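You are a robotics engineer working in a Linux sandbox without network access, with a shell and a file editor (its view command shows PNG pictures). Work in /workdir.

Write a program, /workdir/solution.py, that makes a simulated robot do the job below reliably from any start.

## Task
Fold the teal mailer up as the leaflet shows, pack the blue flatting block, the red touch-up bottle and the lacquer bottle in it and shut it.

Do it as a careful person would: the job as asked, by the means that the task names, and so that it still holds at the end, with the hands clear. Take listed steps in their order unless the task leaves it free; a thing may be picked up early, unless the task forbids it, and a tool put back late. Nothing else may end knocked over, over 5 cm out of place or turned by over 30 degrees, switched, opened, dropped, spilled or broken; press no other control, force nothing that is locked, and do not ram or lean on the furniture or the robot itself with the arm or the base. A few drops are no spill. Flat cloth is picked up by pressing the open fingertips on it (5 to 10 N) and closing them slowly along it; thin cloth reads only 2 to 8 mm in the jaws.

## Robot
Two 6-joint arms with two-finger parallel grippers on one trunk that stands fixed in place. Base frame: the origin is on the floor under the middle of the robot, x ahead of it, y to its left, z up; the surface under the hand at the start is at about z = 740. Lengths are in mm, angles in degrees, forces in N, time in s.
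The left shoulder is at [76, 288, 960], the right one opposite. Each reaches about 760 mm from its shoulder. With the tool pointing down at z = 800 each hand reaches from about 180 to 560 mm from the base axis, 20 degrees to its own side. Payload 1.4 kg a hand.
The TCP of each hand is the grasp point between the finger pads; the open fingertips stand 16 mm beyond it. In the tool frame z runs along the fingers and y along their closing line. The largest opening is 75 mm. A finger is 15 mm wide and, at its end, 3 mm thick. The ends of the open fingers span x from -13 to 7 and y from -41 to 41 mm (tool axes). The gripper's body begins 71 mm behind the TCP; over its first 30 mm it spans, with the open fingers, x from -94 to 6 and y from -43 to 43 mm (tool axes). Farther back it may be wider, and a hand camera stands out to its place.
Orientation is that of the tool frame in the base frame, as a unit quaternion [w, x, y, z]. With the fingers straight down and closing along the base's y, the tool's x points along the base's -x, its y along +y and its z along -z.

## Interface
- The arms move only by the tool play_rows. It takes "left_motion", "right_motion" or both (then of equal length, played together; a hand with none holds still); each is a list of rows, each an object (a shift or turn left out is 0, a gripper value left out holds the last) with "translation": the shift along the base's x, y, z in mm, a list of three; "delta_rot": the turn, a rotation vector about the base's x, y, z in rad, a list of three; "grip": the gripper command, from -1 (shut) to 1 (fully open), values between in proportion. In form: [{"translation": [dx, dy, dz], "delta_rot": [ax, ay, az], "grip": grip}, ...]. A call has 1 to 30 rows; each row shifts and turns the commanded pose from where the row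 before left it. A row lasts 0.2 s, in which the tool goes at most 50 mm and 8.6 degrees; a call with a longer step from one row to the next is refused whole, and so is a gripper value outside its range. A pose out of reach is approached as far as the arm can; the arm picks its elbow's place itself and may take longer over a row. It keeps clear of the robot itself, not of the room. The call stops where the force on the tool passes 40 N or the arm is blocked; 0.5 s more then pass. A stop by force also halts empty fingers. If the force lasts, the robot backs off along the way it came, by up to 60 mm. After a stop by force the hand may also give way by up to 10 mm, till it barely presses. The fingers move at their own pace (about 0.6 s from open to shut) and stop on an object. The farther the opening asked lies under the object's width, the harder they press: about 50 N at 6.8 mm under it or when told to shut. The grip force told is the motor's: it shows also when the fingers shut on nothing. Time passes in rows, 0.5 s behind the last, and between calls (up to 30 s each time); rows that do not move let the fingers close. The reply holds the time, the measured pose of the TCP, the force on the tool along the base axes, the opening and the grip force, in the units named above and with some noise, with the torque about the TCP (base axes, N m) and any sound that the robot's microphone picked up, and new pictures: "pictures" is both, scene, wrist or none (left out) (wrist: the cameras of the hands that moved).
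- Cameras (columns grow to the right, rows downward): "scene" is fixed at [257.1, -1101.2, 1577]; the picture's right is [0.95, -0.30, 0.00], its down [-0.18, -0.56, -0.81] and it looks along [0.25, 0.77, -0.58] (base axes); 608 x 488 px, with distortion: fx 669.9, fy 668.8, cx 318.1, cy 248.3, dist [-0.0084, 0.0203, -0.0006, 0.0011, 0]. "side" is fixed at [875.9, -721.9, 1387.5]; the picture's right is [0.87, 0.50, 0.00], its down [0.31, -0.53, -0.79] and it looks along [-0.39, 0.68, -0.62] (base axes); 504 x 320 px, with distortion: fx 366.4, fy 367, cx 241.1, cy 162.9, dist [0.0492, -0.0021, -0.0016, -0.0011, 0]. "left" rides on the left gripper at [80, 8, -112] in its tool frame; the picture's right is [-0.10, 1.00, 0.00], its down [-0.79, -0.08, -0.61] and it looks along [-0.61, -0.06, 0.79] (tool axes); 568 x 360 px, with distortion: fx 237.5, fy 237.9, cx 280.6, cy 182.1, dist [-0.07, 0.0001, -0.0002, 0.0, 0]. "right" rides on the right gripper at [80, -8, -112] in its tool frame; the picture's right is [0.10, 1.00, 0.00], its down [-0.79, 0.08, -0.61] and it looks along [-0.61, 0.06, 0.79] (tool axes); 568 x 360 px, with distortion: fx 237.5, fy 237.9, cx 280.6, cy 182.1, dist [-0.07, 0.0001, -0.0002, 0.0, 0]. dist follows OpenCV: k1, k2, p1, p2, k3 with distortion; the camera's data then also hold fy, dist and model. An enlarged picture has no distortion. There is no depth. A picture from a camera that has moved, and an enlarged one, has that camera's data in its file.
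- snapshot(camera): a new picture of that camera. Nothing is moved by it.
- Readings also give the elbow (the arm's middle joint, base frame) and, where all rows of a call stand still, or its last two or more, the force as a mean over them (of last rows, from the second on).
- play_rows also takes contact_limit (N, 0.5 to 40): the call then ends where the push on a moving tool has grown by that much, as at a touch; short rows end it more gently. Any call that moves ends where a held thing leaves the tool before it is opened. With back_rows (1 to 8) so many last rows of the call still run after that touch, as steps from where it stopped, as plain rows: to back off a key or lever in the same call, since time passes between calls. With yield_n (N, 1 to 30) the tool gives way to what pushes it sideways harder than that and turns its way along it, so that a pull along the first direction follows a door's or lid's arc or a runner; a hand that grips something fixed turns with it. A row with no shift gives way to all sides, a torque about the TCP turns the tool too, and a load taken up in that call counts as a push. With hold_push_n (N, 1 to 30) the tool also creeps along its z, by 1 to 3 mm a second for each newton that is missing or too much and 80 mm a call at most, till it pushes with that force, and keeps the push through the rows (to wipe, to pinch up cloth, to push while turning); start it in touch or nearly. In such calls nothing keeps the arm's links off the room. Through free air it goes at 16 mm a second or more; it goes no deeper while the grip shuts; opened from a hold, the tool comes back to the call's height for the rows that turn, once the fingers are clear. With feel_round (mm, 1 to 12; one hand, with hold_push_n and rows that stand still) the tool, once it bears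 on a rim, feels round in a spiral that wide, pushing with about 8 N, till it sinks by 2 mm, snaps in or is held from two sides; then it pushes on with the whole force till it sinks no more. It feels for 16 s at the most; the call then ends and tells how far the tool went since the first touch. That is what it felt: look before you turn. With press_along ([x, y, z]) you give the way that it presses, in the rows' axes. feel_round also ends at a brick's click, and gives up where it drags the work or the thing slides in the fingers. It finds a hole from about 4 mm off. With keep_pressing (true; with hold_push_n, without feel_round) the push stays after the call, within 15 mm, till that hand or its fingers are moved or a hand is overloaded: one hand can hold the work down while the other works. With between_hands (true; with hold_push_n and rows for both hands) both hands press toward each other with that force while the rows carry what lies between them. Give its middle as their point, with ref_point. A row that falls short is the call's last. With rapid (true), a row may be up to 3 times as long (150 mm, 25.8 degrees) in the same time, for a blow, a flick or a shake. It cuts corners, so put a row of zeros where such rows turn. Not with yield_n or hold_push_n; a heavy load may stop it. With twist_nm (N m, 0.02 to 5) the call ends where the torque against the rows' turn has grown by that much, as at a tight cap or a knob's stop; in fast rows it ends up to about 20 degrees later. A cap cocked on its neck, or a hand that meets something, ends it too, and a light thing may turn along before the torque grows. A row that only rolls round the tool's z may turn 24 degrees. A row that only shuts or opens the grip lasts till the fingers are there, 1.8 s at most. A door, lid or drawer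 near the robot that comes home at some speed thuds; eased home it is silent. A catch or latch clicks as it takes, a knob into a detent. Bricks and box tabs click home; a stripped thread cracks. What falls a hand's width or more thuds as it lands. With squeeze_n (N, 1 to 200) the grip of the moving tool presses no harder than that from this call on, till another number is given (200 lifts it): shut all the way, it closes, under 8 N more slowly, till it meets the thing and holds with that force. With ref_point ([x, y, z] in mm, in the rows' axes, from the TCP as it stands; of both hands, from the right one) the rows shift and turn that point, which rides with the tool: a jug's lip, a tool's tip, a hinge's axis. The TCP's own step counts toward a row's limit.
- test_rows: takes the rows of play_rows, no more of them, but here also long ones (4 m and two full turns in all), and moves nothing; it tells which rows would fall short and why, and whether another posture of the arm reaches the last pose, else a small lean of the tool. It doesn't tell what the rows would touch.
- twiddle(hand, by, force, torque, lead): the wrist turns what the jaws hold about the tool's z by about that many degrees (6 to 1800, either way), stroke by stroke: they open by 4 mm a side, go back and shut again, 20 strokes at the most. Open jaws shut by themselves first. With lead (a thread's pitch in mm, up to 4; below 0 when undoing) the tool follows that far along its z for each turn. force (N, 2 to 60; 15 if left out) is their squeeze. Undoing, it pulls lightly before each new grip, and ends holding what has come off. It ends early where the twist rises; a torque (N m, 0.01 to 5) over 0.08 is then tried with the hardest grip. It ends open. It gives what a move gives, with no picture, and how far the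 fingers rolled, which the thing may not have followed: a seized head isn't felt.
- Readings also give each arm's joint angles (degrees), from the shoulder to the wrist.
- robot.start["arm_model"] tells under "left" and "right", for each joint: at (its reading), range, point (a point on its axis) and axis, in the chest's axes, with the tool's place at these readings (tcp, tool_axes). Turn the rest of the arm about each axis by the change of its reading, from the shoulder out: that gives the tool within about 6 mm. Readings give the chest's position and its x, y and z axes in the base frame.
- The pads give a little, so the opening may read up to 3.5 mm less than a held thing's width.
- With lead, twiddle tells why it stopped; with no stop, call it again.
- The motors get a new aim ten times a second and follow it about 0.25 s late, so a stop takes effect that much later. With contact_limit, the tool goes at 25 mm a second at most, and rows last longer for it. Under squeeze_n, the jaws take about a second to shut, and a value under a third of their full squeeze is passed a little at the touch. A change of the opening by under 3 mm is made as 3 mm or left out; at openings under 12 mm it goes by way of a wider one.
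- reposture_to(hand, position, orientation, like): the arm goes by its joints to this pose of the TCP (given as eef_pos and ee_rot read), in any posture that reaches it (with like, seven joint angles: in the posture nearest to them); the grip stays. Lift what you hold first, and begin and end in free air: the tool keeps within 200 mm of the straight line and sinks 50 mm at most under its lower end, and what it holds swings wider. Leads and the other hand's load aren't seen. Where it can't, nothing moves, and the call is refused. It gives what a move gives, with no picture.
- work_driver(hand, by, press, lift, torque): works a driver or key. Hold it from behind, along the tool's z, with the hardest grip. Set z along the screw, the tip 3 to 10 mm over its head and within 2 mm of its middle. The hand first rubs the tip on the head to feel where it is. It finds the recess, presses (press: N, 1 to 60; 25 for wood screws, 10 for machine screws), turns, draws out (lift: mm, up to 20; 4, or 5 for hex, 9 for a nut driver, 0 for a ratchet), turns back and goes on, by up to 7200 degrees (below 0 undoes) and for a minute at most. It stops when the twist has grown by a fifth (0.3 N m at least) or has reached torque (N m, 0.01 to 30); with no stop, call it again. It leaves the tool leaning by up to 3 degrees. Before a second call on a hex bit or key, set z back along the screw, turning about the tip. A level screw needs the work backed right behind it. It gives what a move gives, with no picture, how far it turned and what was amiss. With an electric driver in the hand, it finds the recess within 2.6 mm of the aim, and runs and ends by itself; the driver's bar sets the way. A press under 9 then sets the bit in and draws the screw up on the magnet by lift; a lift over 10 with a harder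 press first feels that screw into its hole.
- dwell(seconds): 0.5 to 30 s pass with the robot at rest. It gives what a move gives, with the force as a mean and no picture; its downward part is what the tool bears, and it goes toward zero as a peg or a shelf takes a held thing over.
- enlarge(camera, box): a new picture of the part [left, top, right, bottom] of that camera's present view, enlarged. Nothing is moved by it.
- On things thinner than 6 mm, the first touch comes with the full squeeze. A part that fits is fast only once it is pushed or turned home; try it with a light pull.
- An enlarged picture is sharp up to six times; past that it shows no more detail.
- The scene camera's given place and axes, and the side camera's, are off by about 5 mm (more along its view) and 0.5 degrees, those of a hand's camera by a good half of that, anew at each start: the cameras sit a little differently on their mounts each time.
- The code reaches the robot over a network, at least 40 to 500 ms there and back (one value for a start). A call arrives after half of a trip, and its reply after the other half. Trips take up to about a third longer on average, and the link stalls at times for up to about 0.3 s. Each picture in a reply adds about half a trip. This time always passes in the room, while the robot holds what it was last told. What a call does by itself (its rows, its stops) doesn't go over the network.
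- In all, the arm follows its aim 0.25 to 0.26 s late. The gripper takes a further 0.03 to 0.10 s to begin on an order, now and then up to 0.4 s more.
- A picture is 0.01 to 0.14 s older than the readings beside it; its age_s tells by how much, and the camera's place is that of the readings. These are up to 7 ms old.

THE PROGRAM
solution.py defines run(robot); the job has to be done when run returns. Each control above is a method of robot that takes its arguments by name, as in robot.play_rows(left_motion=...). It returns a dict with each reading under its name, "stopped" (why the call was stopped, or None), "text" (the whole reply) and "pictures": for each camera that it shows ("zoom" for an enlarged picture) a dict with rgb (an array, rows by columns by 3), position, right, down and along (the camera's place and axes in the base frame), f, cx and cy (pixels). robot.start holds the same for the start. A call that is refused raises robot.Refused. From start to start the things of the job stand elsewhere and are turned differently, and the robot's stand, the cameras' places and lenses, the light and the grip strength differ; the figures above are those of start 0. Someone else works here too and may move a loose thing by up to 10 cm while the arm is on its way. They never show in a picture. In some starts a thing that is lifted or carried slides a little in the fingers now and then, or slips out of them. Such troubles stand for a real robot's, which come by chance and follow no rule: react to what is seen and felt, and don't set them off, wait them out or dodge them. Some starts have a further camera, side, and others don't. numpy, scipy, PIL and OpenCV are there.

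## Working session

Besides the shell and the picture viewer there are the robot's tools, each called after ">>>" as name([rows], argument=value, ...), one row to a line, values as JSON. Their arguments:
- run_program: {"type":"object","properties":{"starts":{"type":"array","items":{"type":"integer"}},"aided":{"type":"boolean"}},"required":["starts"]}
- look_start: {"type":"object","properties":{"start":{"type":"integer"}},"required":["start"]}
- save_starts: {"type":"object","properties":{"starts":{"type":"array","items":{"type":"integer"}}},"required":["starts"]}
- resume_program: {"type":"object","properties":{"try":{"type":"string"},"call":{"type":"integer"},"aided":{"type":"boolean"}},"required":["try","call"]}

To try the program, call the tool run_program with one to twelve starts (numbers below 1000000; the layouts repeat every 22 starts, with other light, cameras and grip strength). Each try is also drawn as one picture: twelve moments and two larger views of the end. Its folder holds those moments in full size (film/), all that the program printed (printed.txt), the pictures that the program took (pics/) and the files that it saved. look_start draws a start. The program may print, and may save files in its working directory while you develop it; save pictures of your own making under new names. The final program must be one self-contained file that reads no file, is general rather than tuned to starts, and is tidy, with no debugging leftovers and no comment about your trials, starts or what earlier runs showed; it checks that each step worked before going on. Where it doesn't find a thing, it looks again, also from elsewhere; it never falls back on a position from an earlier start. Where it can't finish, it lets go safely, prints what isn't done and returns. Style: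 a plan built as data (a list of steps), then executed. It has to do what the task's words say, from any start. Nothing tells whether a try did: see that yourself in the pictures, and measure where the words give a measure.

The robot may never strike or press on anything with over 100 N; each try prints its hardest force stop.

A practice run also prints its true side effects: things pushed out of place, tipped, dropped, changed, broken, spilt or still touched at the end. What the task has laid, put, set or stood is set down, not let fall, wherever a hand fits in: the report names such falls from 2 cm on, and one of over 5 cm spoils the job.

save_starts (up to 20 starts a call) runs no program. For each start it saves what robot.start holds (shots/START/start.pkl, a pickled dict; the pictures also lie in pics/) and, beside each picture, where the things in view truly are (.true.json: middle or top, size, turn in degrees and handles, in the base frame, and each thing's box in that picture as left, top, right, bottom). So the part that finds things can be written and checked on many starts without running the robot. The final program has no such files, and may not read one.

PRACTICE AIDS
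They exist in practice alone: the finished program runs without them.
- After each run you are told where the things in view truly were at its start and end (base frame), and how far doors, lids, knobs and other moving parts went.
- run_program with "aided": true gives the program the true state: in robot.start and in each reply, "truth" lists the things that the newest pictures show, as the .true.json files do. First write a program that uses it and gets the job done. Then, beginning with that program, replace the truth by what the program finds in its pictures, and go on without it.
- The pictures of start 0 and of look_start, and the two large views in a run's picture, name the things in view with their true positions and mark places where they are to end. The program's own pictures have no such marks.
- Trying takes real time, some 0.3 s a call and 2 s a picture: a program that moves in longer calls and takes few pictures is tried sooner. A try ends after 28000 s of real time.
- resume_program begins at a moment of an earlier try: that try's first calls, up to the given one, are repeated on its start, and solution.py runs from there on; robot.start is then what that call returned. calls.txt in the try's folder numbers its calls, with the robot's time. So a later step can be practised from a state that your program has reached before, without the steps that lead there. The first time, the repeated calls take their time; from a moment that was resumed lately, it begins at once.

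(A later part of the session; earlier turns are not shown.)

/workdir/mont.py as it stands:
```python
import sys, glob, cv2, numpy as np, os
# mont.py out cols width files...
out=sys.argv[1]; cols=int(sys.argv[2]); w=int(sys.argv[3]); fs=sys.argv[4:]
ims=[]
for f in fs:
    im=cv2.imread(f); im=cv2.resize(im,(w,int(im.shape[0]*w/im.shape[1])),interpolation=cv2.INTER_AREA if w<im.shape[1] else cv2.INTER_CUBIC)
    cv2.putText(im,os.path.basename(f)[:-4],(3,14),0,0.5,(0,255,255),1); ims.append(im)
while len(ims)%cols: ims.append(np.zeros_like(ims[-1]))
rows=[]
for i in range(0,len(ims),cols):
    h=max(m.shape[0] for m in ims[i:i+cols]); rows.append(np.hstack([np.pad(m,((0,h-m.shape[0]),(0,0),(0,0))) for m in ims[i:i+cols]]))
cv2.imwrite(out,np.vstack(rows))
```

>>> run_program(starts=[0,14,3,9,17,6], aided=true)

```text
start 0: the program ran to its end; ended at 1325 s after 649 calls; force stops 0; side effects: none; picture: runs/070_start0/film.png
truly, at the start (base frame, mm): teal mailer middle [500.0, -141.0, 741.0], turned -15.0 degrees; blue flatting block middle [496.0, -311.0, 750.0], turned -150.0 degrees; teal mailer inside top [501.0, -137.0, 743.0], turned -15.0 degrees; red touch-up bottle middle [708.0, 124.0, 760.0], turned 0.0 degrees; lacquer bottle middle [380.0, 35.0, 760.0], turned -9.0 degrees; teal mailer left front ear middle [379.0, -191.0, 741.0], turned to -0.0 degrees (shut 90.0, open 0.0); teal mailer left wall top middle [351.0, -101.0, 741.0], turned to -0.0 degrees (shut 90.0, open 0.0); teal mailer left outer wall middle [386.0, -110.0, 741.0], turned to -0.0 degrees (shut 90.0, open 0.0); teal mailer left inner wall middle [318.0, -92.0, 741.0], turned to -0.0 degrees (shut 90.0, open 0.0); teal mailer left lid wing middle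 [447.0, 40.0, 741.0], turned to 0.0 degrees (shut 90.0, open 0.0); teal mailer front wall middle [479.0, -219.0, 741.0], turned to 0.0 degrees (shut 90.0, open 0.0); teal mailer left back ear middle [421.0, -37.0, 741.0], turned to 0.0 degrees (shut 90.0, open 0.0); teal mailer lid middle [542.0, 15.0, 741.0], turned to -0.0 degrees (shut 90.0, open 0.0); teal mailer tuck flap middle [562.0, 88.0, 741.0], turned to -0.0 degrees (shut 90.0, open 0.0); teal mailer back wall middle [522.0, -62.0, 741.0], turned to -0.0 degrees (shut 90.0, open 0.0); teal mailer right front ear middle [580.0, -245.0, 741.0], turned to -0.0 degrees (shut 90.0, open 0.0)
truly, at the end (base frame, mm): teal mailer middle [413.0, -12.0, 741.0], turned -91.0 degrees; blue flatting block middle [413.0, -44.0, 753.0], turned 178.0 degrees; teal mailer inside top [417.0, -12.0, 743.0], turned -91.0 degrees; red touch-up bottle middle [431.0, 19.0, 763.0], turned 10.0 degrees; lacquer bottle middle [394.0, 9.0, 763.0], turned 30.0 degrees; teal mailer right lid wing middle [447.0, -111.0, 852.0], turned to 0.3 degrees (shut 90.0, open 0.0); teal mailer left lid wing middle [451.0, 86.0, 852.0], turned to 1.2 degrees (shut 90.0, open 0.0); teal mailer right wall top middle [411.0, -94.0, 807.0], turned to 89.4 degrees (shut 90.0, open 0.0); teal mailer left wall top middle [414.0, 71.0, 806.0], turned to 93.5 degrees (shut 90.0, open 0.0); teal mailer right front ear middle [383.0, -94.0, 772.0], turned to 89.4 degrees (shut 90.0, open 0.0); teal mailer right outer wall middle [411.0, -98.0, 774.0], turned to 89.6 degrees (shut 90.0, open 0.0); teal mailer right inner wall middle [411.0, -91.0, 775.0], turned to 89.9 degrees (shut 90.0, open 0.0); teal mailer left front ear middle [387.0, 72.0,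 772.0], turned to 89.4 degrees (shut 90.0, open 0.0); teal mailer left outer wall middle [415.0, 74.0, 774.0], turned to 89.6 degrees (shut 90.0, open 0.0); teal mailer right back ear middle [438.0, -95.0, 772.0], turned to 89.4 degrees (shut 90.0, open 0.0); teal mailer left inner wall middle [414.0, 67.0, 774.0], turned to 85.8 degrees (shut 90.0, open 0.0)
truly, parts that move: teal mailer left front ear turns from 90 (shut) to 0 (open) degrees: -0 at the start, -17.8 to 149.1 on the way, 89.4 at the end; teal mailer left wall top turns from 90 (shut) to 0 (open) degrees: -0 at the start, -0.4 to 98.5 on the way, 93.5 at the end; teal mailer left outer wall turns from 90 (shut) to 0 (open) degrees: -0 at the start, -0.3 to 90.4 on the way, 89.6 at the end; teal mailer left inner wall turns from 90 (shut) to 0 (open) degrees: -0 at the start, -0.1 to 109.1 on the way, 85.8 at the end; teal mailer left lid wing turns from 90 (shut) to 0 (open) degrees: 0 at the start, 0 to 14.6 on the way, 1.2 at the end; teal mailer front wall turns from 90 (shut) to 0 (open) degrees: 0 at the start, -14.2 to 143 on the way, 90.2 at the end; teal mailer left back ear turns from 90 (shut) to 0 (open) degrees: 0 at the start, -17.7 to 159.6 on the way, 89.4 at the end; teal mailer lid turns from 90 (shut) to 0 (open) degrees: -0 at the start, -0.2 to 29 on the way, 13.2 at the end
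Could not fold the left wing in: the left wing stands at 31 degrees
Could not fold the left wing in: the left wing stands at -5 degrees
Could not fold the left wing in: the left wing stands at -5 degrees

start 14: the program ran to its end; ended at 1242 s after 698 calls; force stops 0; side effects: none; picture: runs/070_start14/film.png
truly, at the start (base frame, mm): teal mailer middle [458.0, 70.0, 741.0], turned -79.0 degrees; blue flatting block middle [618.0, -130.0, 750.0], turned 114.0 degrees; teal mailer inside top [462.0, 71.0, 743.0], turned -79.0 degrees; red touch-up bottle middle [536.0, 385.0, 760.0], turned 116.0 degrees; lacquer bottle middle [636.0, 336.0, 760.0], turned 73.0 degrees; teal mailer right front ear middle [399.0, -47.0, 741.0], turned to -0.0 degrees (shut 90.0, open 0.0); teal mailer left front ear middle [360.0, 158.0, 741.0], turned to -0.0 degrees (shut 90.0, open 0.0); teal mailer left inner wall middle [422.0, 256.0, 741.0], turned to -0.0 degrees (shut 90.0, open 0.0); teal mailer front wall middle [378.0, 55.0, 741.0], turned to 0.0 degrees (shut 90.0, open 0.0); teal mailer left wall top middle [429.0, 222.0, 741.0], turned to -0.0 degrees (shut 90.0, open 0.0); teal mailer right outer wall middle [480.0, -46.0, 741.0], turned to -0.0 degrees (shut 90.0, open 0.0); teal mailer right wall top middle [487.0, -81.0, 741.0], turned to -0.0 degrees (shut 90.0, open 0.0); teal mailer right inner wall middle [493.0, -115.0, 741.0], turned to -0.0 degrees (shut 90.0, open 0.0); teal mailer left outer wall middle [435.0, 187.0, 741.0], turned to -0.0 degrees (shut 90.0, open 0.0); teal mailer right back ear middle [556.0, -17.0, 741.0], turned to 0.0 degrees (shut 90.0, open 0.0); teal mailer left back ear middle [517.0, 187.0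, 741.0], turned to 0.0 degrees (shut 90.0, open 0.0)
truly, at the end (base frame, mm): teal mailer middle [359.0, -102.0, 741.0], turned -116.0 degrees; blue flatting block middle [337.0, -125.0, 753.0], turned -25.0 degrees; teal mailer inside top [362.0, -103.0, 743.0], turned -116.0 degrees; red touch-up bottle middle [396.0, -72.0, 763.0], turned 61.0 degrees; lacquer bottle middle [364.0, -66.0, 763.0], turned 48.0 degrees; teal mailer right wall top middle [322.0, -176.0, 806.0], turned to 92.2 degrees (shut 90.0, open 0.0); teal mailer right outer wall middle [321.0, -179.0, 774.0], turned to 89.6 degrees (shut 90.0, open 0.0); teal mailer right lid wing middle [328.0, -169.0, 781.0], turned to 90.7 degrees (shut 90.0, open 0.0); teal mailer right inner wall middle [324.0, -172.0, 775.0], turned to 87.2 degrees (shut 90.0, open 0.0); teal mailer right front ear middle [297.0, -163.0, 773.0], turned to 89.4 degrees (shut 90.0, open 0.0); teal mailer lid middle [359.0, -102.0, 804.0], turned to 91.5 degrees (shut 90.0, open 0.0); teal mailer back wall middle [402.0, -123.0, 774.0], turned to 91.2 degrees (shut 90.0, open 0.0); teal mailer tuck flap middle [317.0, -81.0, 773.0], turned to 88.1 degrees (shut 90.0, open 0.0); teal mailer front wall middle [314.0, -80.0, 774.0], turned to 89.2 degrees (shut 90.0, open 0.0); teal mailer left wall top middle [395.0, -28.0, 807.0], turned to 90.0 degrees (shut 90.0, open 0.0); teal mailer left lid wing middle [394.0, -35.0, 781.0], turned to 89.1 degrees (shut 90.0, open 0.0)
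truly, parts that move: teal mailer right front ear turns from 90 (shut) to 0 (open) degrees: -0 at the start, -17.2 to 143.8 on the way, 89.4 at the end; teal mailer left front ear turns from 90 (shut) to 0 (open) degrees: -0 at the start, -17.2 to 147.7 on the way, 89.4 at the end; teal mailer left inner wall turns from 90 (shut) to 0 (open) degrees: -0 at the start, -0 to 108 on the way, 89.3 at the end; teal mailer front wall turns from 90 (shut) to 0 (open) degrees: 0 at the start, -13.6 to 142.4 on the way, 89.2 at the end; teal mailer left wall top turns from 90 (shut) to 0 (open) degrees: -0 at the start, -0.4 to 99.5 on the way, 90 at the end; teal mailer right outer wall turns from 90 (shut) to 0 (open) degrees: -0 at the start, -1.4 to 90.5 on the way, 89.6 at the end; teal mailer right wall top turns from 90 (shut) to 0 (open) degrees: -0 at the start, -0.1 to 94.3 on the way, 92.2 at the end; teal mailer right inner wall turns from 90 (shut) to 0 (open) degrees: -0 at the start, -0 to 108.2 on the way, 87.2 at the end
Could not shut the lid: the lid stands at 15 degrees

start 3: the program ran to its end; ended at 1176 s after 589 calls; force stops 1, the hardest at 40 N; side effects: none; picture: runs/070_start3/film.png
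truly, at the start (base frame, mm): teal mailer middle [435.0, 15.0, 741.0], turned -77.0 degrees; blue flatting block middle [364.0, -287.0, 750.0], turned -155.0 degrees; teal mailer inside top [438.0, 16.0, 743.0], turned -77.0 degrees; red touch-up bottle middle [362.0, 437.0, 760.0], turned 96.0 degrees; lacquer bottle middle [283.0, 208.0, 760.0], turned 169.0 degrees; teal mailer front wall middle [355.0, -3.0, 741.0], turned to 0.0 degrees (shut 90.0, open 0.0); teal mailer right front ear middle [380.0, -104.0, 741.0], turned to -0.0 degrees (shut 90.0, open 0.0); teal mailer left front ear middle [333.0, 99.0, 741.0], turned to -0.0 degrees (shut 90.0, open 0.0); teal mailer left inner wall middle [392.0, 200.0, 741.0], turned to -0.0 degrees (shut 90.0, open 0.0); teal mailer left wall top middle [400.0, 166.0, 741.0], turned to -0.0 degrees (shut 90.0, open 0.0); teal mailer left outer wall middle [408.0, 131.0, 741.0], turned to -0.0 degrees (shut 90.0, open 0.0); teal mailer right outer wall middle [461.0, -100.0, 741.0], turned to -0.0 degrees (shut 90.0, open 0.0); teal mailer right wall top middle [469.0, -135.0, 741.0], turned to -0.0 degrees (shut 90.0, open 0.0); teal mailer right inner wall middle [477.0, -169.0, 741.0], turned to -0.0 degrees (shut 90.0, open 0.0); teal mailer left back ear middle [489.0, 134.0, 741.0], turned to 0.0 degrees (shut 90.0, open 0.0); teal mailer back wall middle [514.0, 33.0, 741.0], turned to -0.0 degrees (shut 90.0, open 0.0)
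truly, at the end (base frame, mm): teal mailer middle [390.0, -10.0, 741.0], turned -91.0 degrees; blue flatting block middle [385.0, -39.0, 753.0], turned -180.0 degrees; teal mailer inside top [394.0, -10.0, 743.0], turned -91.0 degrees; red touch-up bottle middle [407.0, 28.0, 763.0], turned 74.0 degrees; lacquer bottle middle [376.0, 20.0, 763.0], turned -170.0 degrees; teal mailer right wall top middle [389.0, -93.0, 806.0], turned to 93.6 degrees (shut 90.0, open 0.0); teal mailer right front ear middle [361.0, -92.0, 773.0], turned to 89.4 degrees (shut 90.0, open 0.0); teal mailer right outer wall middle [389.0, -96.0, 774.0], turned to 89.6 degrees (shut 90.0, open 0.0); teal mailer left wall top middle [391.0, 73.0, 806.0], turned to 91.7 degrees (shut 90.0, open 0.0); teal mailer right inner wall middle [389.0, -89.0, 774.0], turned to 85.7 degrees (shut 90.0, open 0.0); teal mailer right lid wing middle [391.0, -84.0, 781.0], turned to 89.8 degrees (shut 90.0, open 0.0); teal mailer left front ear middle [363.0, 73.0, 773.0], turned to 89.4 degrees (shut 90.0, open 0.0); teal mailer right back ear middle [416.0, -93.0, 772.0], turned to 89.4 degrees (shut 90.0, open 0.0); teal mailer left outer wall middle [391.0, 76.0, 774.0], turned to 89.6 degrees (shut 90.0, open 0.0); teal mailer left inner wall middle [391.0, 69.0, 775.0], turned to 87.6 degrees (shut 90.0, open 0.0); teal mailer left lid wing middle [393.0, 65.0, 781.0], turned to 89.1 degrees (shut 90.0, open 0.0)
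truly, parts that move: teal mailer front wall turns from 90 (shut) to 0 (open) degrees: 0 at the start, -16.1 to 141.8 on the way, 89.2 at the end; teal mailer right front ear turns from 90 (shut) to 0 (open) degrees: -0 at the start, -13.9 to 149.8 on the way, 89.4 at the end; teal mailer left front ear turns from 90 (shut) to 0 (open) degrees: -0 at the start, -13.9 to 150.2 on the way, 89.4 at the end; teal mailer left inner wall turns from 90 (shut) to 0 (open) degrees: -0 at the start, -0 to 109 on the way, 87.6 at the end; teal mailer left wall top turns from 90 (shut) to 0 (open) degrees: -0 at the start, -0.4 to 99.3 on the way, 91.7 at the end; teal mailer left outer wall turns from 90 (shut) to 0 (open) degrees: -0 at the start, -0.3 to 90.4 on the way, 89.6 at the end; teal mailer right outer wall turns from 90 (shut) to 0 (open) degrees: -0 at the start, -0 to 90.5 on the way, 89.6 at the end; teal mailer right wall top turns from 90 (shut) to 0 (open) degrees: -0 at the start, -0.5 to 98 on the way, 93.6 at the end

start 9: the program ran to its end; ended at 1027 s after 656 calls; force stops 1, the hardest at 40 N; side effects: none; picture: runs/070_start9/film.png
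truly, at the start (base frame, mm): teal mailer middle [473.0, -108.0, 741.0], turned -73.0 degrees; blue flatting block middle [366.0, -353.0, 750.0], turned -141.0 degrees; teal mailer inside top [476.0, -107.0, 743.0], turned -73.0 degrees; red touch-up bottle middle [492.0, 197.0, 760.0], turned 111.0 degrees; lacquer bottle middle [525.0, 266.0, 760.0], turned 168.0 degrees; teal mailer front wall middle [395.0, -131.0, 741.0], turned to 0.0 degrees (shut 90.0, open 0.0); teal mailer left front ear middle [366.0, -31.0, 741.0], turned to -0.0 degrees (shut 90.0, open 0.0); teal mailer right front ear middle [426.0, -230.0, 741.0], turned to -0.0 degrees (shut 90.0, open 0.0); teal mailer left outer wall middle [439.0, 6.0, 741.0], turned to -0.0 degrees (shut 90.0, open 0.0); teal mailer right outer wall middle [506.0, -221.0, 741.0], turned to -0.0 degrees (shut 90.0, open 0.0); teal mailer left wall top middle [428.0, 40.0, 741.0], turned to -0.0 degrees (shut 90.0, open 0.0); teal mailer left inner wall middle [418.0, 74.0, 741.0], turned to -0.0 degrees (shut 90.0, open 0.0); teal mailer right wall top middle [517.0, -256.0, 741.0], turned to -0.0 degrees (shut 90.0, open 0.0); teal mailer back wall middle [551.0, -84.0, 741.0], turned to -0.0 degrees (shut 90.0, open 0.0); teal mailer left back ear middle [519.0, 15.0, 741.0], turned to 0.0 degrees (shut 90.0, open 0.0); teal mailer right inner wall middle [527.0, -289.0, 741.0], turned to -0.0 degrees (shut 90.0, open 0.0)
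truly, at the end (base frame, mm): teal mailer middle [434.0, -6.0, 741.0], turned -91.0 degrees; blue flatting block middle [588.0, -363.0, 750.0], turned 173.0 degrees; teal mailer inside top [438.0, -6.0, 743.0], turned -91.0 degrees; red touch-up bottle middle [426.0, 430.0, 760.0], turned 144.0 degrees; lacquer bottle middle [544.0, 426.0, 760.0], turned -173.0 degrees; teal mailer left inner wall middle [437.0, 145.0, 821.0], turned to 1.0 degrees (shut 90.0, open 0.0); teal mailer left wall top middle [437.0, 125.0, 792.0], turned to 6.9 degrees (shut 90.0, open 0.0); teal mailer right lid wing middle [484.0, -106.0, 853.0], turned to 1.0 degrees (shut 90.0, open 0.0); teal mailer right wall top middle [432.0, -89.0, 807.0], turned to 90.3 degrees (shut 90.0, open 0.0); teal mailer left lid wing middle [489.0, 91.0, 853.0], turned to 0.4 degrees (shut 90.0, open 0.0); teal mailer left outer wall middle [436.0, 101.0, 766.0], turned to 47.5 degrees (shut 90.0, open 0.0); teal mailer right front ear middle [404.0, -88.0, 773.0], turned to 89.4 degrees (shut 90.0, open 0.0); teal mailer left front ear middle [408.0, 77.0, 773.0], turned to 89.7 degrees (shut 90.0, open 0.0); teal mailer right outer wall middle [432.0, -92.0, 774.0], turned to 89.6 degrees (shut 90.0, open 0.0); teal mailer right inner wall middle [432.0, -85.0, 775.0], turned to 89.0 degrees (shut 90.0, open 0.0); teal mailer right back ear middle [460.0, -90.0, 773.0], turned to 89.4 degrees (shut 90.0, open 0.0)
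truly, parts that move: teal mailer front wall turns from 90 (shut) to 0 (open) degrees: 0 at the start, -16.3 to 140.3 on the way, 88.8 at the end; teal mailer left front ear turns from 90 (shut) to 0 (open) degrees: -0 at the start, -11.9 to 153.3 on the way, 89.7 at the end; teal mailer right front ear turns from 90 (shut) to 0 (open) degrees: -0 at the start, -11.9 to 150.6 on the way, 89.4 at the end; teal mailer left outer wall turns from 90 (shut) to 0 (open) degrees: -0 at the start, -3.7 to 90.4 on the way, 47.5 at the end; teal mailer right outer wall turns from 90 (shut) to 0 (open) degrees: -0 at the start, -0.9 to 90.5 on the way, 89.6 at the end; teal mailer left wall top turns from 90 (shut) to 0 (open) degrees: -0 at the start, -1.4 to 20 on the way, 6.9 at the end; teal mailer left inner wall turns from 90 (shut) to 0 (open) degrees: -0 at the start, -8.3 to 8.6 on the way, 1 at the end; teal mailer right wall top turns from 90 (shut) to 0 (open) degrees: -0 at the start, -2.1 to 95.3 on the way, 90.3 at the end
Could not fold the left side wall up and lock it: the left wall's tab would not click into the floor
Could not fold the left side wall up and lock it: the left wall's tab would not click into the floor
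Could not fold the left side wall up and lock it: the left wall's tab would not click into the floor

start 17: the program ran to its end; ended at 733 s after 391 calls; force stops 1, the hardest at 40 N; side effects: none; picture: runs/070_start17/film.png
truly, at the start (base frame, mm): teal mailer middle [546.0, 104.0, 741.0], turned 108.0 degrees; blue flatting block middle [310.0, -202.0, 750.0], turned -135.0 degrees; teal mailer inside top [542.0, 102.0, 743.0], turned 108.0 degrees; red touch-up bottle middle [277.0, 453.0, 760.0], turned -65.0 degrees; lacquer bottle middle [477.0, 384.0, 760.0], turned -81.0 degrees; teal mailer tuck flap middle [320.0, 31.0, 741.0], turned to -0.0 degrees (shut 90.0, open 0.0); teal mailer lid middle [392.0, 54.0, 741.0], turned to -0.0 degrees (shut 90.0, open 0.0); teal mailer left lid wing middle [423.0, -39.0, 741.0], turned to 0.0 degrees (shut 90.0, open 0.0); teal mailer right lid wing middle [363.0, 148.0, 741.0], turned to 0.0 degrees (shut 90.0, open 0.0); teal mailer right inner wall middle [488.0, 284.0, 741.0], turned to -0.0 degrees (shut 90.0, open 0.0); teal mailer back wall middle [468.0, 79.0, 741.0], turned to -0.0 degrees (shut 90.0, open 0.0); teal mailer right back ear middle [438.0, 178.0, 741.0], turned to 0.0 degrees (shut 90.0, open 0.0); teal mailer right wall top middle [499.0, 251.0, 741.0], turned to -0.0 degrees (shut 90.0, open 0.0); teal mailer left back ear middle [502.0, -20.0, 741.0], turned to 0.0 degrees (shut 90.0, open 0.0); teal mailer right outer wall middle [510.0, 216.0, 741.0], turned to -0.0 degrees (shut 90.0, open 0.0); teal mailer left outer wall middle [582.0, -9.0, 741.0], turned to -0.0 degrees (shut 90.0, open 0.0)
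truly, at the end (base frame, mm): teal mailer middle [309.0, 46.0, 750.0], turned -117.0 degrees; blue flatting block middle [583.0, -307.0, 750.0], turned 179.0 degrees; teal mailer inside top [313.0, 44.0, 751.0], turned -117.0 degrees; red touch-up bottle middle [277.0, 453.0, 760.0], turned -65.0 degrees; lacquer bottle middle [470.0, 444.0, 760.0], turned -73.0 degrees; teal mailer left front ear middle [312.0, 161.0, 790.0], turned to -1.1 degrees (shut 90.0, open 0.0); teal mailer left inner wall middle [396.0, 214.0, 750.0], turned to -0.1 degrees (shut 90.0, open 0.0); teal mailer right inner wall middle [223.0, -123.0, 755.0], turned to -0.0 degrees (shut 90.0, open 0.0); teal mailer left wall top middle [380.0, 183.0, 750.0], turned to -0.5 degrees (shut 90.0, open 0.0); teal mailer left outer wall middle [364.0, 151.0, 750.0], turned to -0.0 degrees (shut 90.0, open 0.0); teal mailer right wall top middle [239.0, -92.0, 753.0], turned to -0.3 degrees (shut 90.0, open 0.0); teal mailer front wall middle [265.0, 69.0, 791.0], turned to 76.9 degrees (shut 90.0, open 0.0); teal mailer right lid wing middle [407.0, -115.0, 743.0], turned to 0.4 degrees (shut 90.0, open 0.0); teal mailer right back ear middle [332.0, -83.0, 742.0], turned to 0.6 degrees (shut 90.0, open 0.0); teal mailer right outer wall middle [255.0, -60.0, 751.0], turned to 2.8 degrees (shut 90.0, open 0.0); teal mailer right front ear middle [217.0, -24.0, 789.0], turned to 0.1 degrees (shut 90.0, open 0.0)
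truly, parts that move: teal mailer tuck flap turns from 90 (shut) to 0 (open) degrees: -0 at the start, -0.8 to 1.3 on the way, -0.7 at the end; teal mailer lid turns from 90 (shut) to 0 (open) degrees: -0 at the start, -2.2 to 10.6 on the way, -1.5 at the end; teal mailer left lid wing turns from 90 (shut) to 0 (open) degrees: 0 at the start, 0 to 2.9 on the way, 1 at the end; teal mailer right lid wing turns from 90 (shut) to 0 (open) degrees: 0 at the start, 0 to 0.5 on the way, 0.4 at the end; teal mailer right inner wall turns from 90 (shut) to 0 (open) degrees: -0 at the start, -0 to 13.2 on the way, -0 at the end; teal mailer back wall turns from 90 (shut) to 0 (open) degrees: -0 at the start, -0.1 to 81 on the way, 11.2 at the end; teal mailer right back ear turns from 90 (shut) to 0 (open) degrees: 0 at the start, -5.1 to 0.8 on the way, 0.6 at the end; teal mailer right wall top turns from 90 (shut) to 0 (open) degrees: -0 at the start, -0.3 to 11.5 on the way, -0.3 at the end
Could not fold the front wall up: the front stands at 68 degrees
Could not fold the back wall up: the back stands at -4 degrees
Could not fold the back wall up: the back stands at 2 degrees
Could not fold the back wall up: the back stands at 1 degrees

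start 6: the program ran to its end; ended at 1353 s after 730 calls; force stops 1, the hardest at 40 N; side effects: none; picture: runs/070_start6/film.png
truly, at the start (base frame, mm): teal mailer middle [400.0, -65.0, 741.0], turned -51.0 degrees; blue flatting block middle [511.0, -466.0, 750.0], turned 70.0 degrees; teal mailer inside top [403.0, -62.0, 743.0], turned -51.0 degrees; red touch-up bottle middle [486.0, 235.0, 760.0], turned -164.0 degrees; lacquer bottle middle [357.0, 182.0, 760.0], turned 116.0 degrees; teal mailer left inner wall middle [282.0, 83.0, 741.0], turned to -0.0 degrees (shut 90.0, open 0.0); teal mailer left wall top middle [304.0, 56.0, 741.0], turned to -0.0 degrees (shut 90.0, open 0.0); teal mailer left outer wall middle [326.0, 28.0, 741.0], turned to -0.0 degrees (shut 90.0, open 0.0); teal mailer left back ear middle [398.0, 66.0, 741.0], turned to 0.0 degrees (shut 90.0, open 0.0); teal mailer left lid wing middle [464.0, 112.0, 741.0], turned to 0.0 degrees (shut 90.0, open 0.0); teal mailer left front ear middle [273.0, -34.0, 741.0], turned to -0.0 degrees (shut 90.0, open 0.0); teal mailer front wall middle [337.0, -115.0, 741.0], turned to 0.0 degrees (shut 90.0, open 0.0); teal mailer right front ear middle [402.0, -196.0, 741.0], turned to -0.0 degrees (shut 90.0, open 0.0); teal mailer back wall middle [464.0, -14.0, 741.0], turned to -0.0 degrees (shut 90.0, open 0.0); teal mailer lid middle [526.0, 36.0, 741.0], turned to -0.0 degrees (shut 90.0, open 0.0); teal mailer right outer wall middle [474.0, -157.0, 741.0], turned to -0.0 degrees (shut 90.0, open 0.0)
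truly, at the end (base frame, mm): teal mailer middle [382.0, 59.0, 741.0], turned -32.0 degrees; blue flatting block middle [411.0, 44.0, 753.0], turned 60.0 degrees; teal mailer inside top [384.0, 63.0, 743.0], turned -32.0 degrees; red touch-up bottle middle [367.0, 100.0, 763.0], turned -121.0 degrees; lacquer bottle middle [355.0, 67.0, 763.0], turned -170.0 degrees; teal mailer left wall top middle [312.0, 103.0, 807.0], turned to 89.7 degrees (shut 90.0, open 0.0); teal mailer left back ear middle [326.0, 125.0, 772.0], turned to 89.4 degrees (shut 90.0, open 0.0); teal mailer left lid wing middle [320.0, 100.0, 781.0], turned to 89.1 degrees (shut 90.0, open 0.0); teal mailer left outer wall middle [309.0, 104.0, 774.0], turned to 89.6 degrees (shut 90.0, open 0.0); teal mailer left inner wall middle [315.0, 101.0, 775.0], turned to 89.7 degrees (shut 90.0, open 0.0); teal mailer back wall middle [408.0, 100.0, 774.0], turned to 91.2 degrees (shut 90.0, open 0.0); teal mailer left front ear middle [297.0, 79.0, 773.0], turned to 89.4 degrees (shut 90.0, open 0.0); teal mailer lid middle [382.0, 59.0, 804.0], turned to 91.5 degrees (shut 90.0, open 0.0); teal mailer tuck flap middle [358.0, 20.0, 773.0], turned to 88.1 degrees (shut 90.0, open 0.0); teal mailer front wall middle [356.0, 17.0, 774.0], turned to 89.2 degrees (shut 90.0, open 0.0); teal mailer right wall top middle [453.0, 16.0, 806.0], turned to 91.2 degrees (shut 90.0, open 0.0)
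truly, parts that move: teal mailer left inner wall turns from 90 (shut) to 0 (open) degrees: -0 at the start, -0 to 110.5 on the way, 89.7 at the end; teal mailer left wall top turns from 90 (shut) to 0 (open) degrees: -0 at the start, -0.4 to 99.5 on the way, 89.7 at the end; teal mailer left outer wall turns from 90 (shut) to 0 (open) degrees: -0 at the start, -0.1 to 90.4 on the way, 89.6 at the end; teal mailer left back ear turns from 90 (shut) to 0 (open) degrees: 0 at the start, -13.7 to 144.2 on the way, 89.4 at the end; teal mailer left lid wing turns from 90 (shut) to 0 (open) degrees: 0 at the start, 0 to 147.1 on the way, 89.1 at the end; teal mailer left front ear turns from 90 (shut) to 0 (open) degrees: -0 at the start, -16.3 to 147.3 on the way, 89.4 at the end; teal mailer front wall turns from 90 (shut) to 0 (open) degrees: 0 at the start, -14.2 to 142.5 on the way, 89.2 at the end; teal mailer right front ear turns from 90 (shut) to 0 (open) degrees: -0 at the start, -16.3 to 152.3 on the way, 89.4 at the end
Could not shut the lid: the lid stands at 100 degrees
Could not shut the lid: the lid stands at 112 degrees
```

```bash
cd /workdir; ./st 6; grep -n -A60 "== step 16" runs/070_start0/log.txt | cut -c1-330 | sed -E "s/ (LFE|LBE|LO|LT|LI|RFE|RBE|RO|RT|RI)=(8[5-9]|9[0-4])\b//g" | head -60
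```

```text
04:27:54
070_start0: == step 16 fold the left wing in call 525 | FAILED 558 [check] Trouble('the left wing stands at 31 degrees') 
FAILED 599 [check] Trouble('the left wing stands at -5 degrees') 
FAILED 640 [check] Trouble('the left wing stands at -5 degrees') 
070_start14: == end 20 call 698 | FAILED 639 [check] Trouble('the lid stands at 15 degrees') 
070_start17: == step 4 fold the back wall up call 280 | FAILED 238 [check] Trouble('the front stands at 68 degrees') 
FAILED 306 [check] Trouble('the back stands at -4 degrees') 
FAILED 346 [check] Trouble('the back stands at 2 degrees') 
FAILED 383 [check] Trouble('the back stands at 1 degrees') 
070_start3: == end 20 call 589 | 
070_start6: == end 20 call 730 | FAILED 615 [check] Trouble('the lid stands at 100 degrees') 
FAILED 673 [check] Trouble('the lid stands at 112 degrees') 
070_start9: == step 11 fold the left side wall up and lock it call 400 | FAILED 479 [close_side] Trouble("the left wall's tab would not click into the floor") 
FAILED 567 [close_side] Trouble("the left wall's tab would not click into the floor") 
FAILED 646 [close_side] Trouble("the left wall's tab would not click into the floor") 
183:== step 16 fold the left wing in call 525
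184--- hold_front [right] 525
185-pinch 2.3
186-! moved 530 blue fl [434.0 -53.0 753.0] [412.0 -41.0 754.0] 1
187-! moved 530 red tou [454.0 10.0 763.0] [431.0 22.0 764.0] 1
188-! moved 530 lacquer [418.0 1.00 763.0] [395.0 13.0 763.0] 1
189-look 534 [0.26 0.53] [402.7 -8.4 740. 0. -0. -90.8] front=88 back=88 lid=7 LO=95 | true [413.0, -9.0, 742.0] y-93.0 t1 back=89 front=90
190--- fold_wing [left] 534
191-[-48.8 37.9 125.5] [-40.1 26.2 116. ]
192-peek 552 [412.0, -10.0, 742.0] y-93.0 t0 front=89 LW=3 lid=26
193-look 558 [0.35 0.22] [402. -10.5 740. 0. -0. -91.3] front=88 back=88 LW=31 LO=95 | true [411.0, -11.0, 742.0] y-93.0 t0 back=91 front=90 lid=12
194-FAILED 558 [check] Trouble('the left wing stands at 31 degrees') 
195-look 571 [0.17 0.19 0.42] [400.7 -8.1 740. 0. 0. -89.9] front=80 back=101 LW=30 LO=95 | true [411.0, -10.0, 741.0] y-93.0 t0
196--- hold_front [right] 571
197-pinch 2.3
198--- fold_wing [left] 576
199-[-47.5 36.2 126.2] [-40.1 26.2 116. ]
200-peek 593 [411.0, -11.0, 741.0] y-92.0 t0 front=90 LW=3 lid=26
201-look 599 [0.36 0.55] [401.7 -11.2 740. 0. 0. -89.6] front=89 back=100 LW=-5 LO=95 | true [410.0, -11.0, 741.0] y-91.0 t0 back=91 front=90 lid=13
202-FAILED 599 [check] Trouble('the left wing stands at -5 degrees') 
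203-look 612 [0.25 0.08 0.64] [402.1 -10.7 740. 0. 0. -90.1] front=88 back=102 LW=-8 LO=95 | true [411.0, -11.0, 741.0] y-91.0 t0
204--- hold_front [right] 612
205-pinch 2.3
206--- fold_wing [left] 616
207-[-42. 33.6 127.3] [-40.1 26.2 116. ]
208-peek 634 [413.0, -12.0, 742.0] y-91.0 t0 back=91 front=90 LW=4 lid=29
209-look 640 [0.36 0.57] [403.6 -11.4 740. 0. 0. -89.5] front=89 back=101 lid=-3 LW=-5 LO=95 | true [412.0, -12.0, 741.0] y-91.0 t0 back=91 front=90 lid=13
210-FAILED 640 [check] Trouble('the left wing stands at -5 degrees') 
```

```bash
cd /workdir; ls runs/070_start0/v5[0-6]*; python mont.py m.jpg 3 560 runs/070_start0/v534* runs/070_start0/v55*; grep -n -B22 "== step 16" runs/070_start0/log.txt | cut -c1-330 | sed -E "s/ (LFE|LBE|LO|LT|LI|RFE|RBE|RO|RT|RI)=(8[5-9]|9[0-4])\b//g" | grep -v "! moved"
```

```text
runs/070_start0/v502_left.jpg
runs/070_start0/v506_left.jpg
runs/070_start0/v506_scene.jpg
runs/070_start0/v509_left.jpg
runs/070_start0/v521_left.jpg
runs/070_start0/v525_left.jpg
runs/070_start0/v525_scene.jpg
runs/070_start0/v534_left.jpg
runs/070_start0/v534_scene.jpg
runs/070_start0/v551_left.jpg
runs/070_start0/v552_scene.jpg
runs/070_start0/v558_left.jpg
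runs/070_start0/v558_scene.jpg
161-spot red left 0.91 [572.4 445.5 760. ] 0.00 True T[590, 426, 760] y29.0 t0
162-gap 30.7 [574.8 446.1 751.2] 15.9 39 13.6
167-peek 502 [427.0, -19.0, 741.0] y-94.0 t0 back=89 front=90
168-T[446, 11, 763] y7.0 t0 T[427, -19, 741] y-94.0 t0
169-look 506 [0.22 0.53] [417.8 -18.5 740. -0. 0. -92.5] front=88 back=88 lid=7 LO=95 | true [427.0, -19.0, 741.0] y-94.0 t0 back=89 front=90
170-== step 15 pack the lacquer bottle call 506
171--- pack [cream] 506
172-spot cream left 0.65 [374. 444.4 760. ] 0.00 True T[393, 430, 760] y56.0 t0
173-gap 30.4 [376.1 446.3 751.4] 24.7 21 13.9
180-peek 521 [433.0, -21.0, 741.0] y-94.0 t0 back=89 front=90
181-T[416, 1, 763] y28.0 t0 T[433, -21, 741] y-94.0 t0
182-look 525 [0.26 0.57] [424.1 -20.3 740. 0. -0. -92.2] front=88 back=88 lid=7 LO=95 | true [433.0, -21.0, 741.0] y-94.0 t0 back=89 front=90
183:== step 16 fold the left wing in call 525
```

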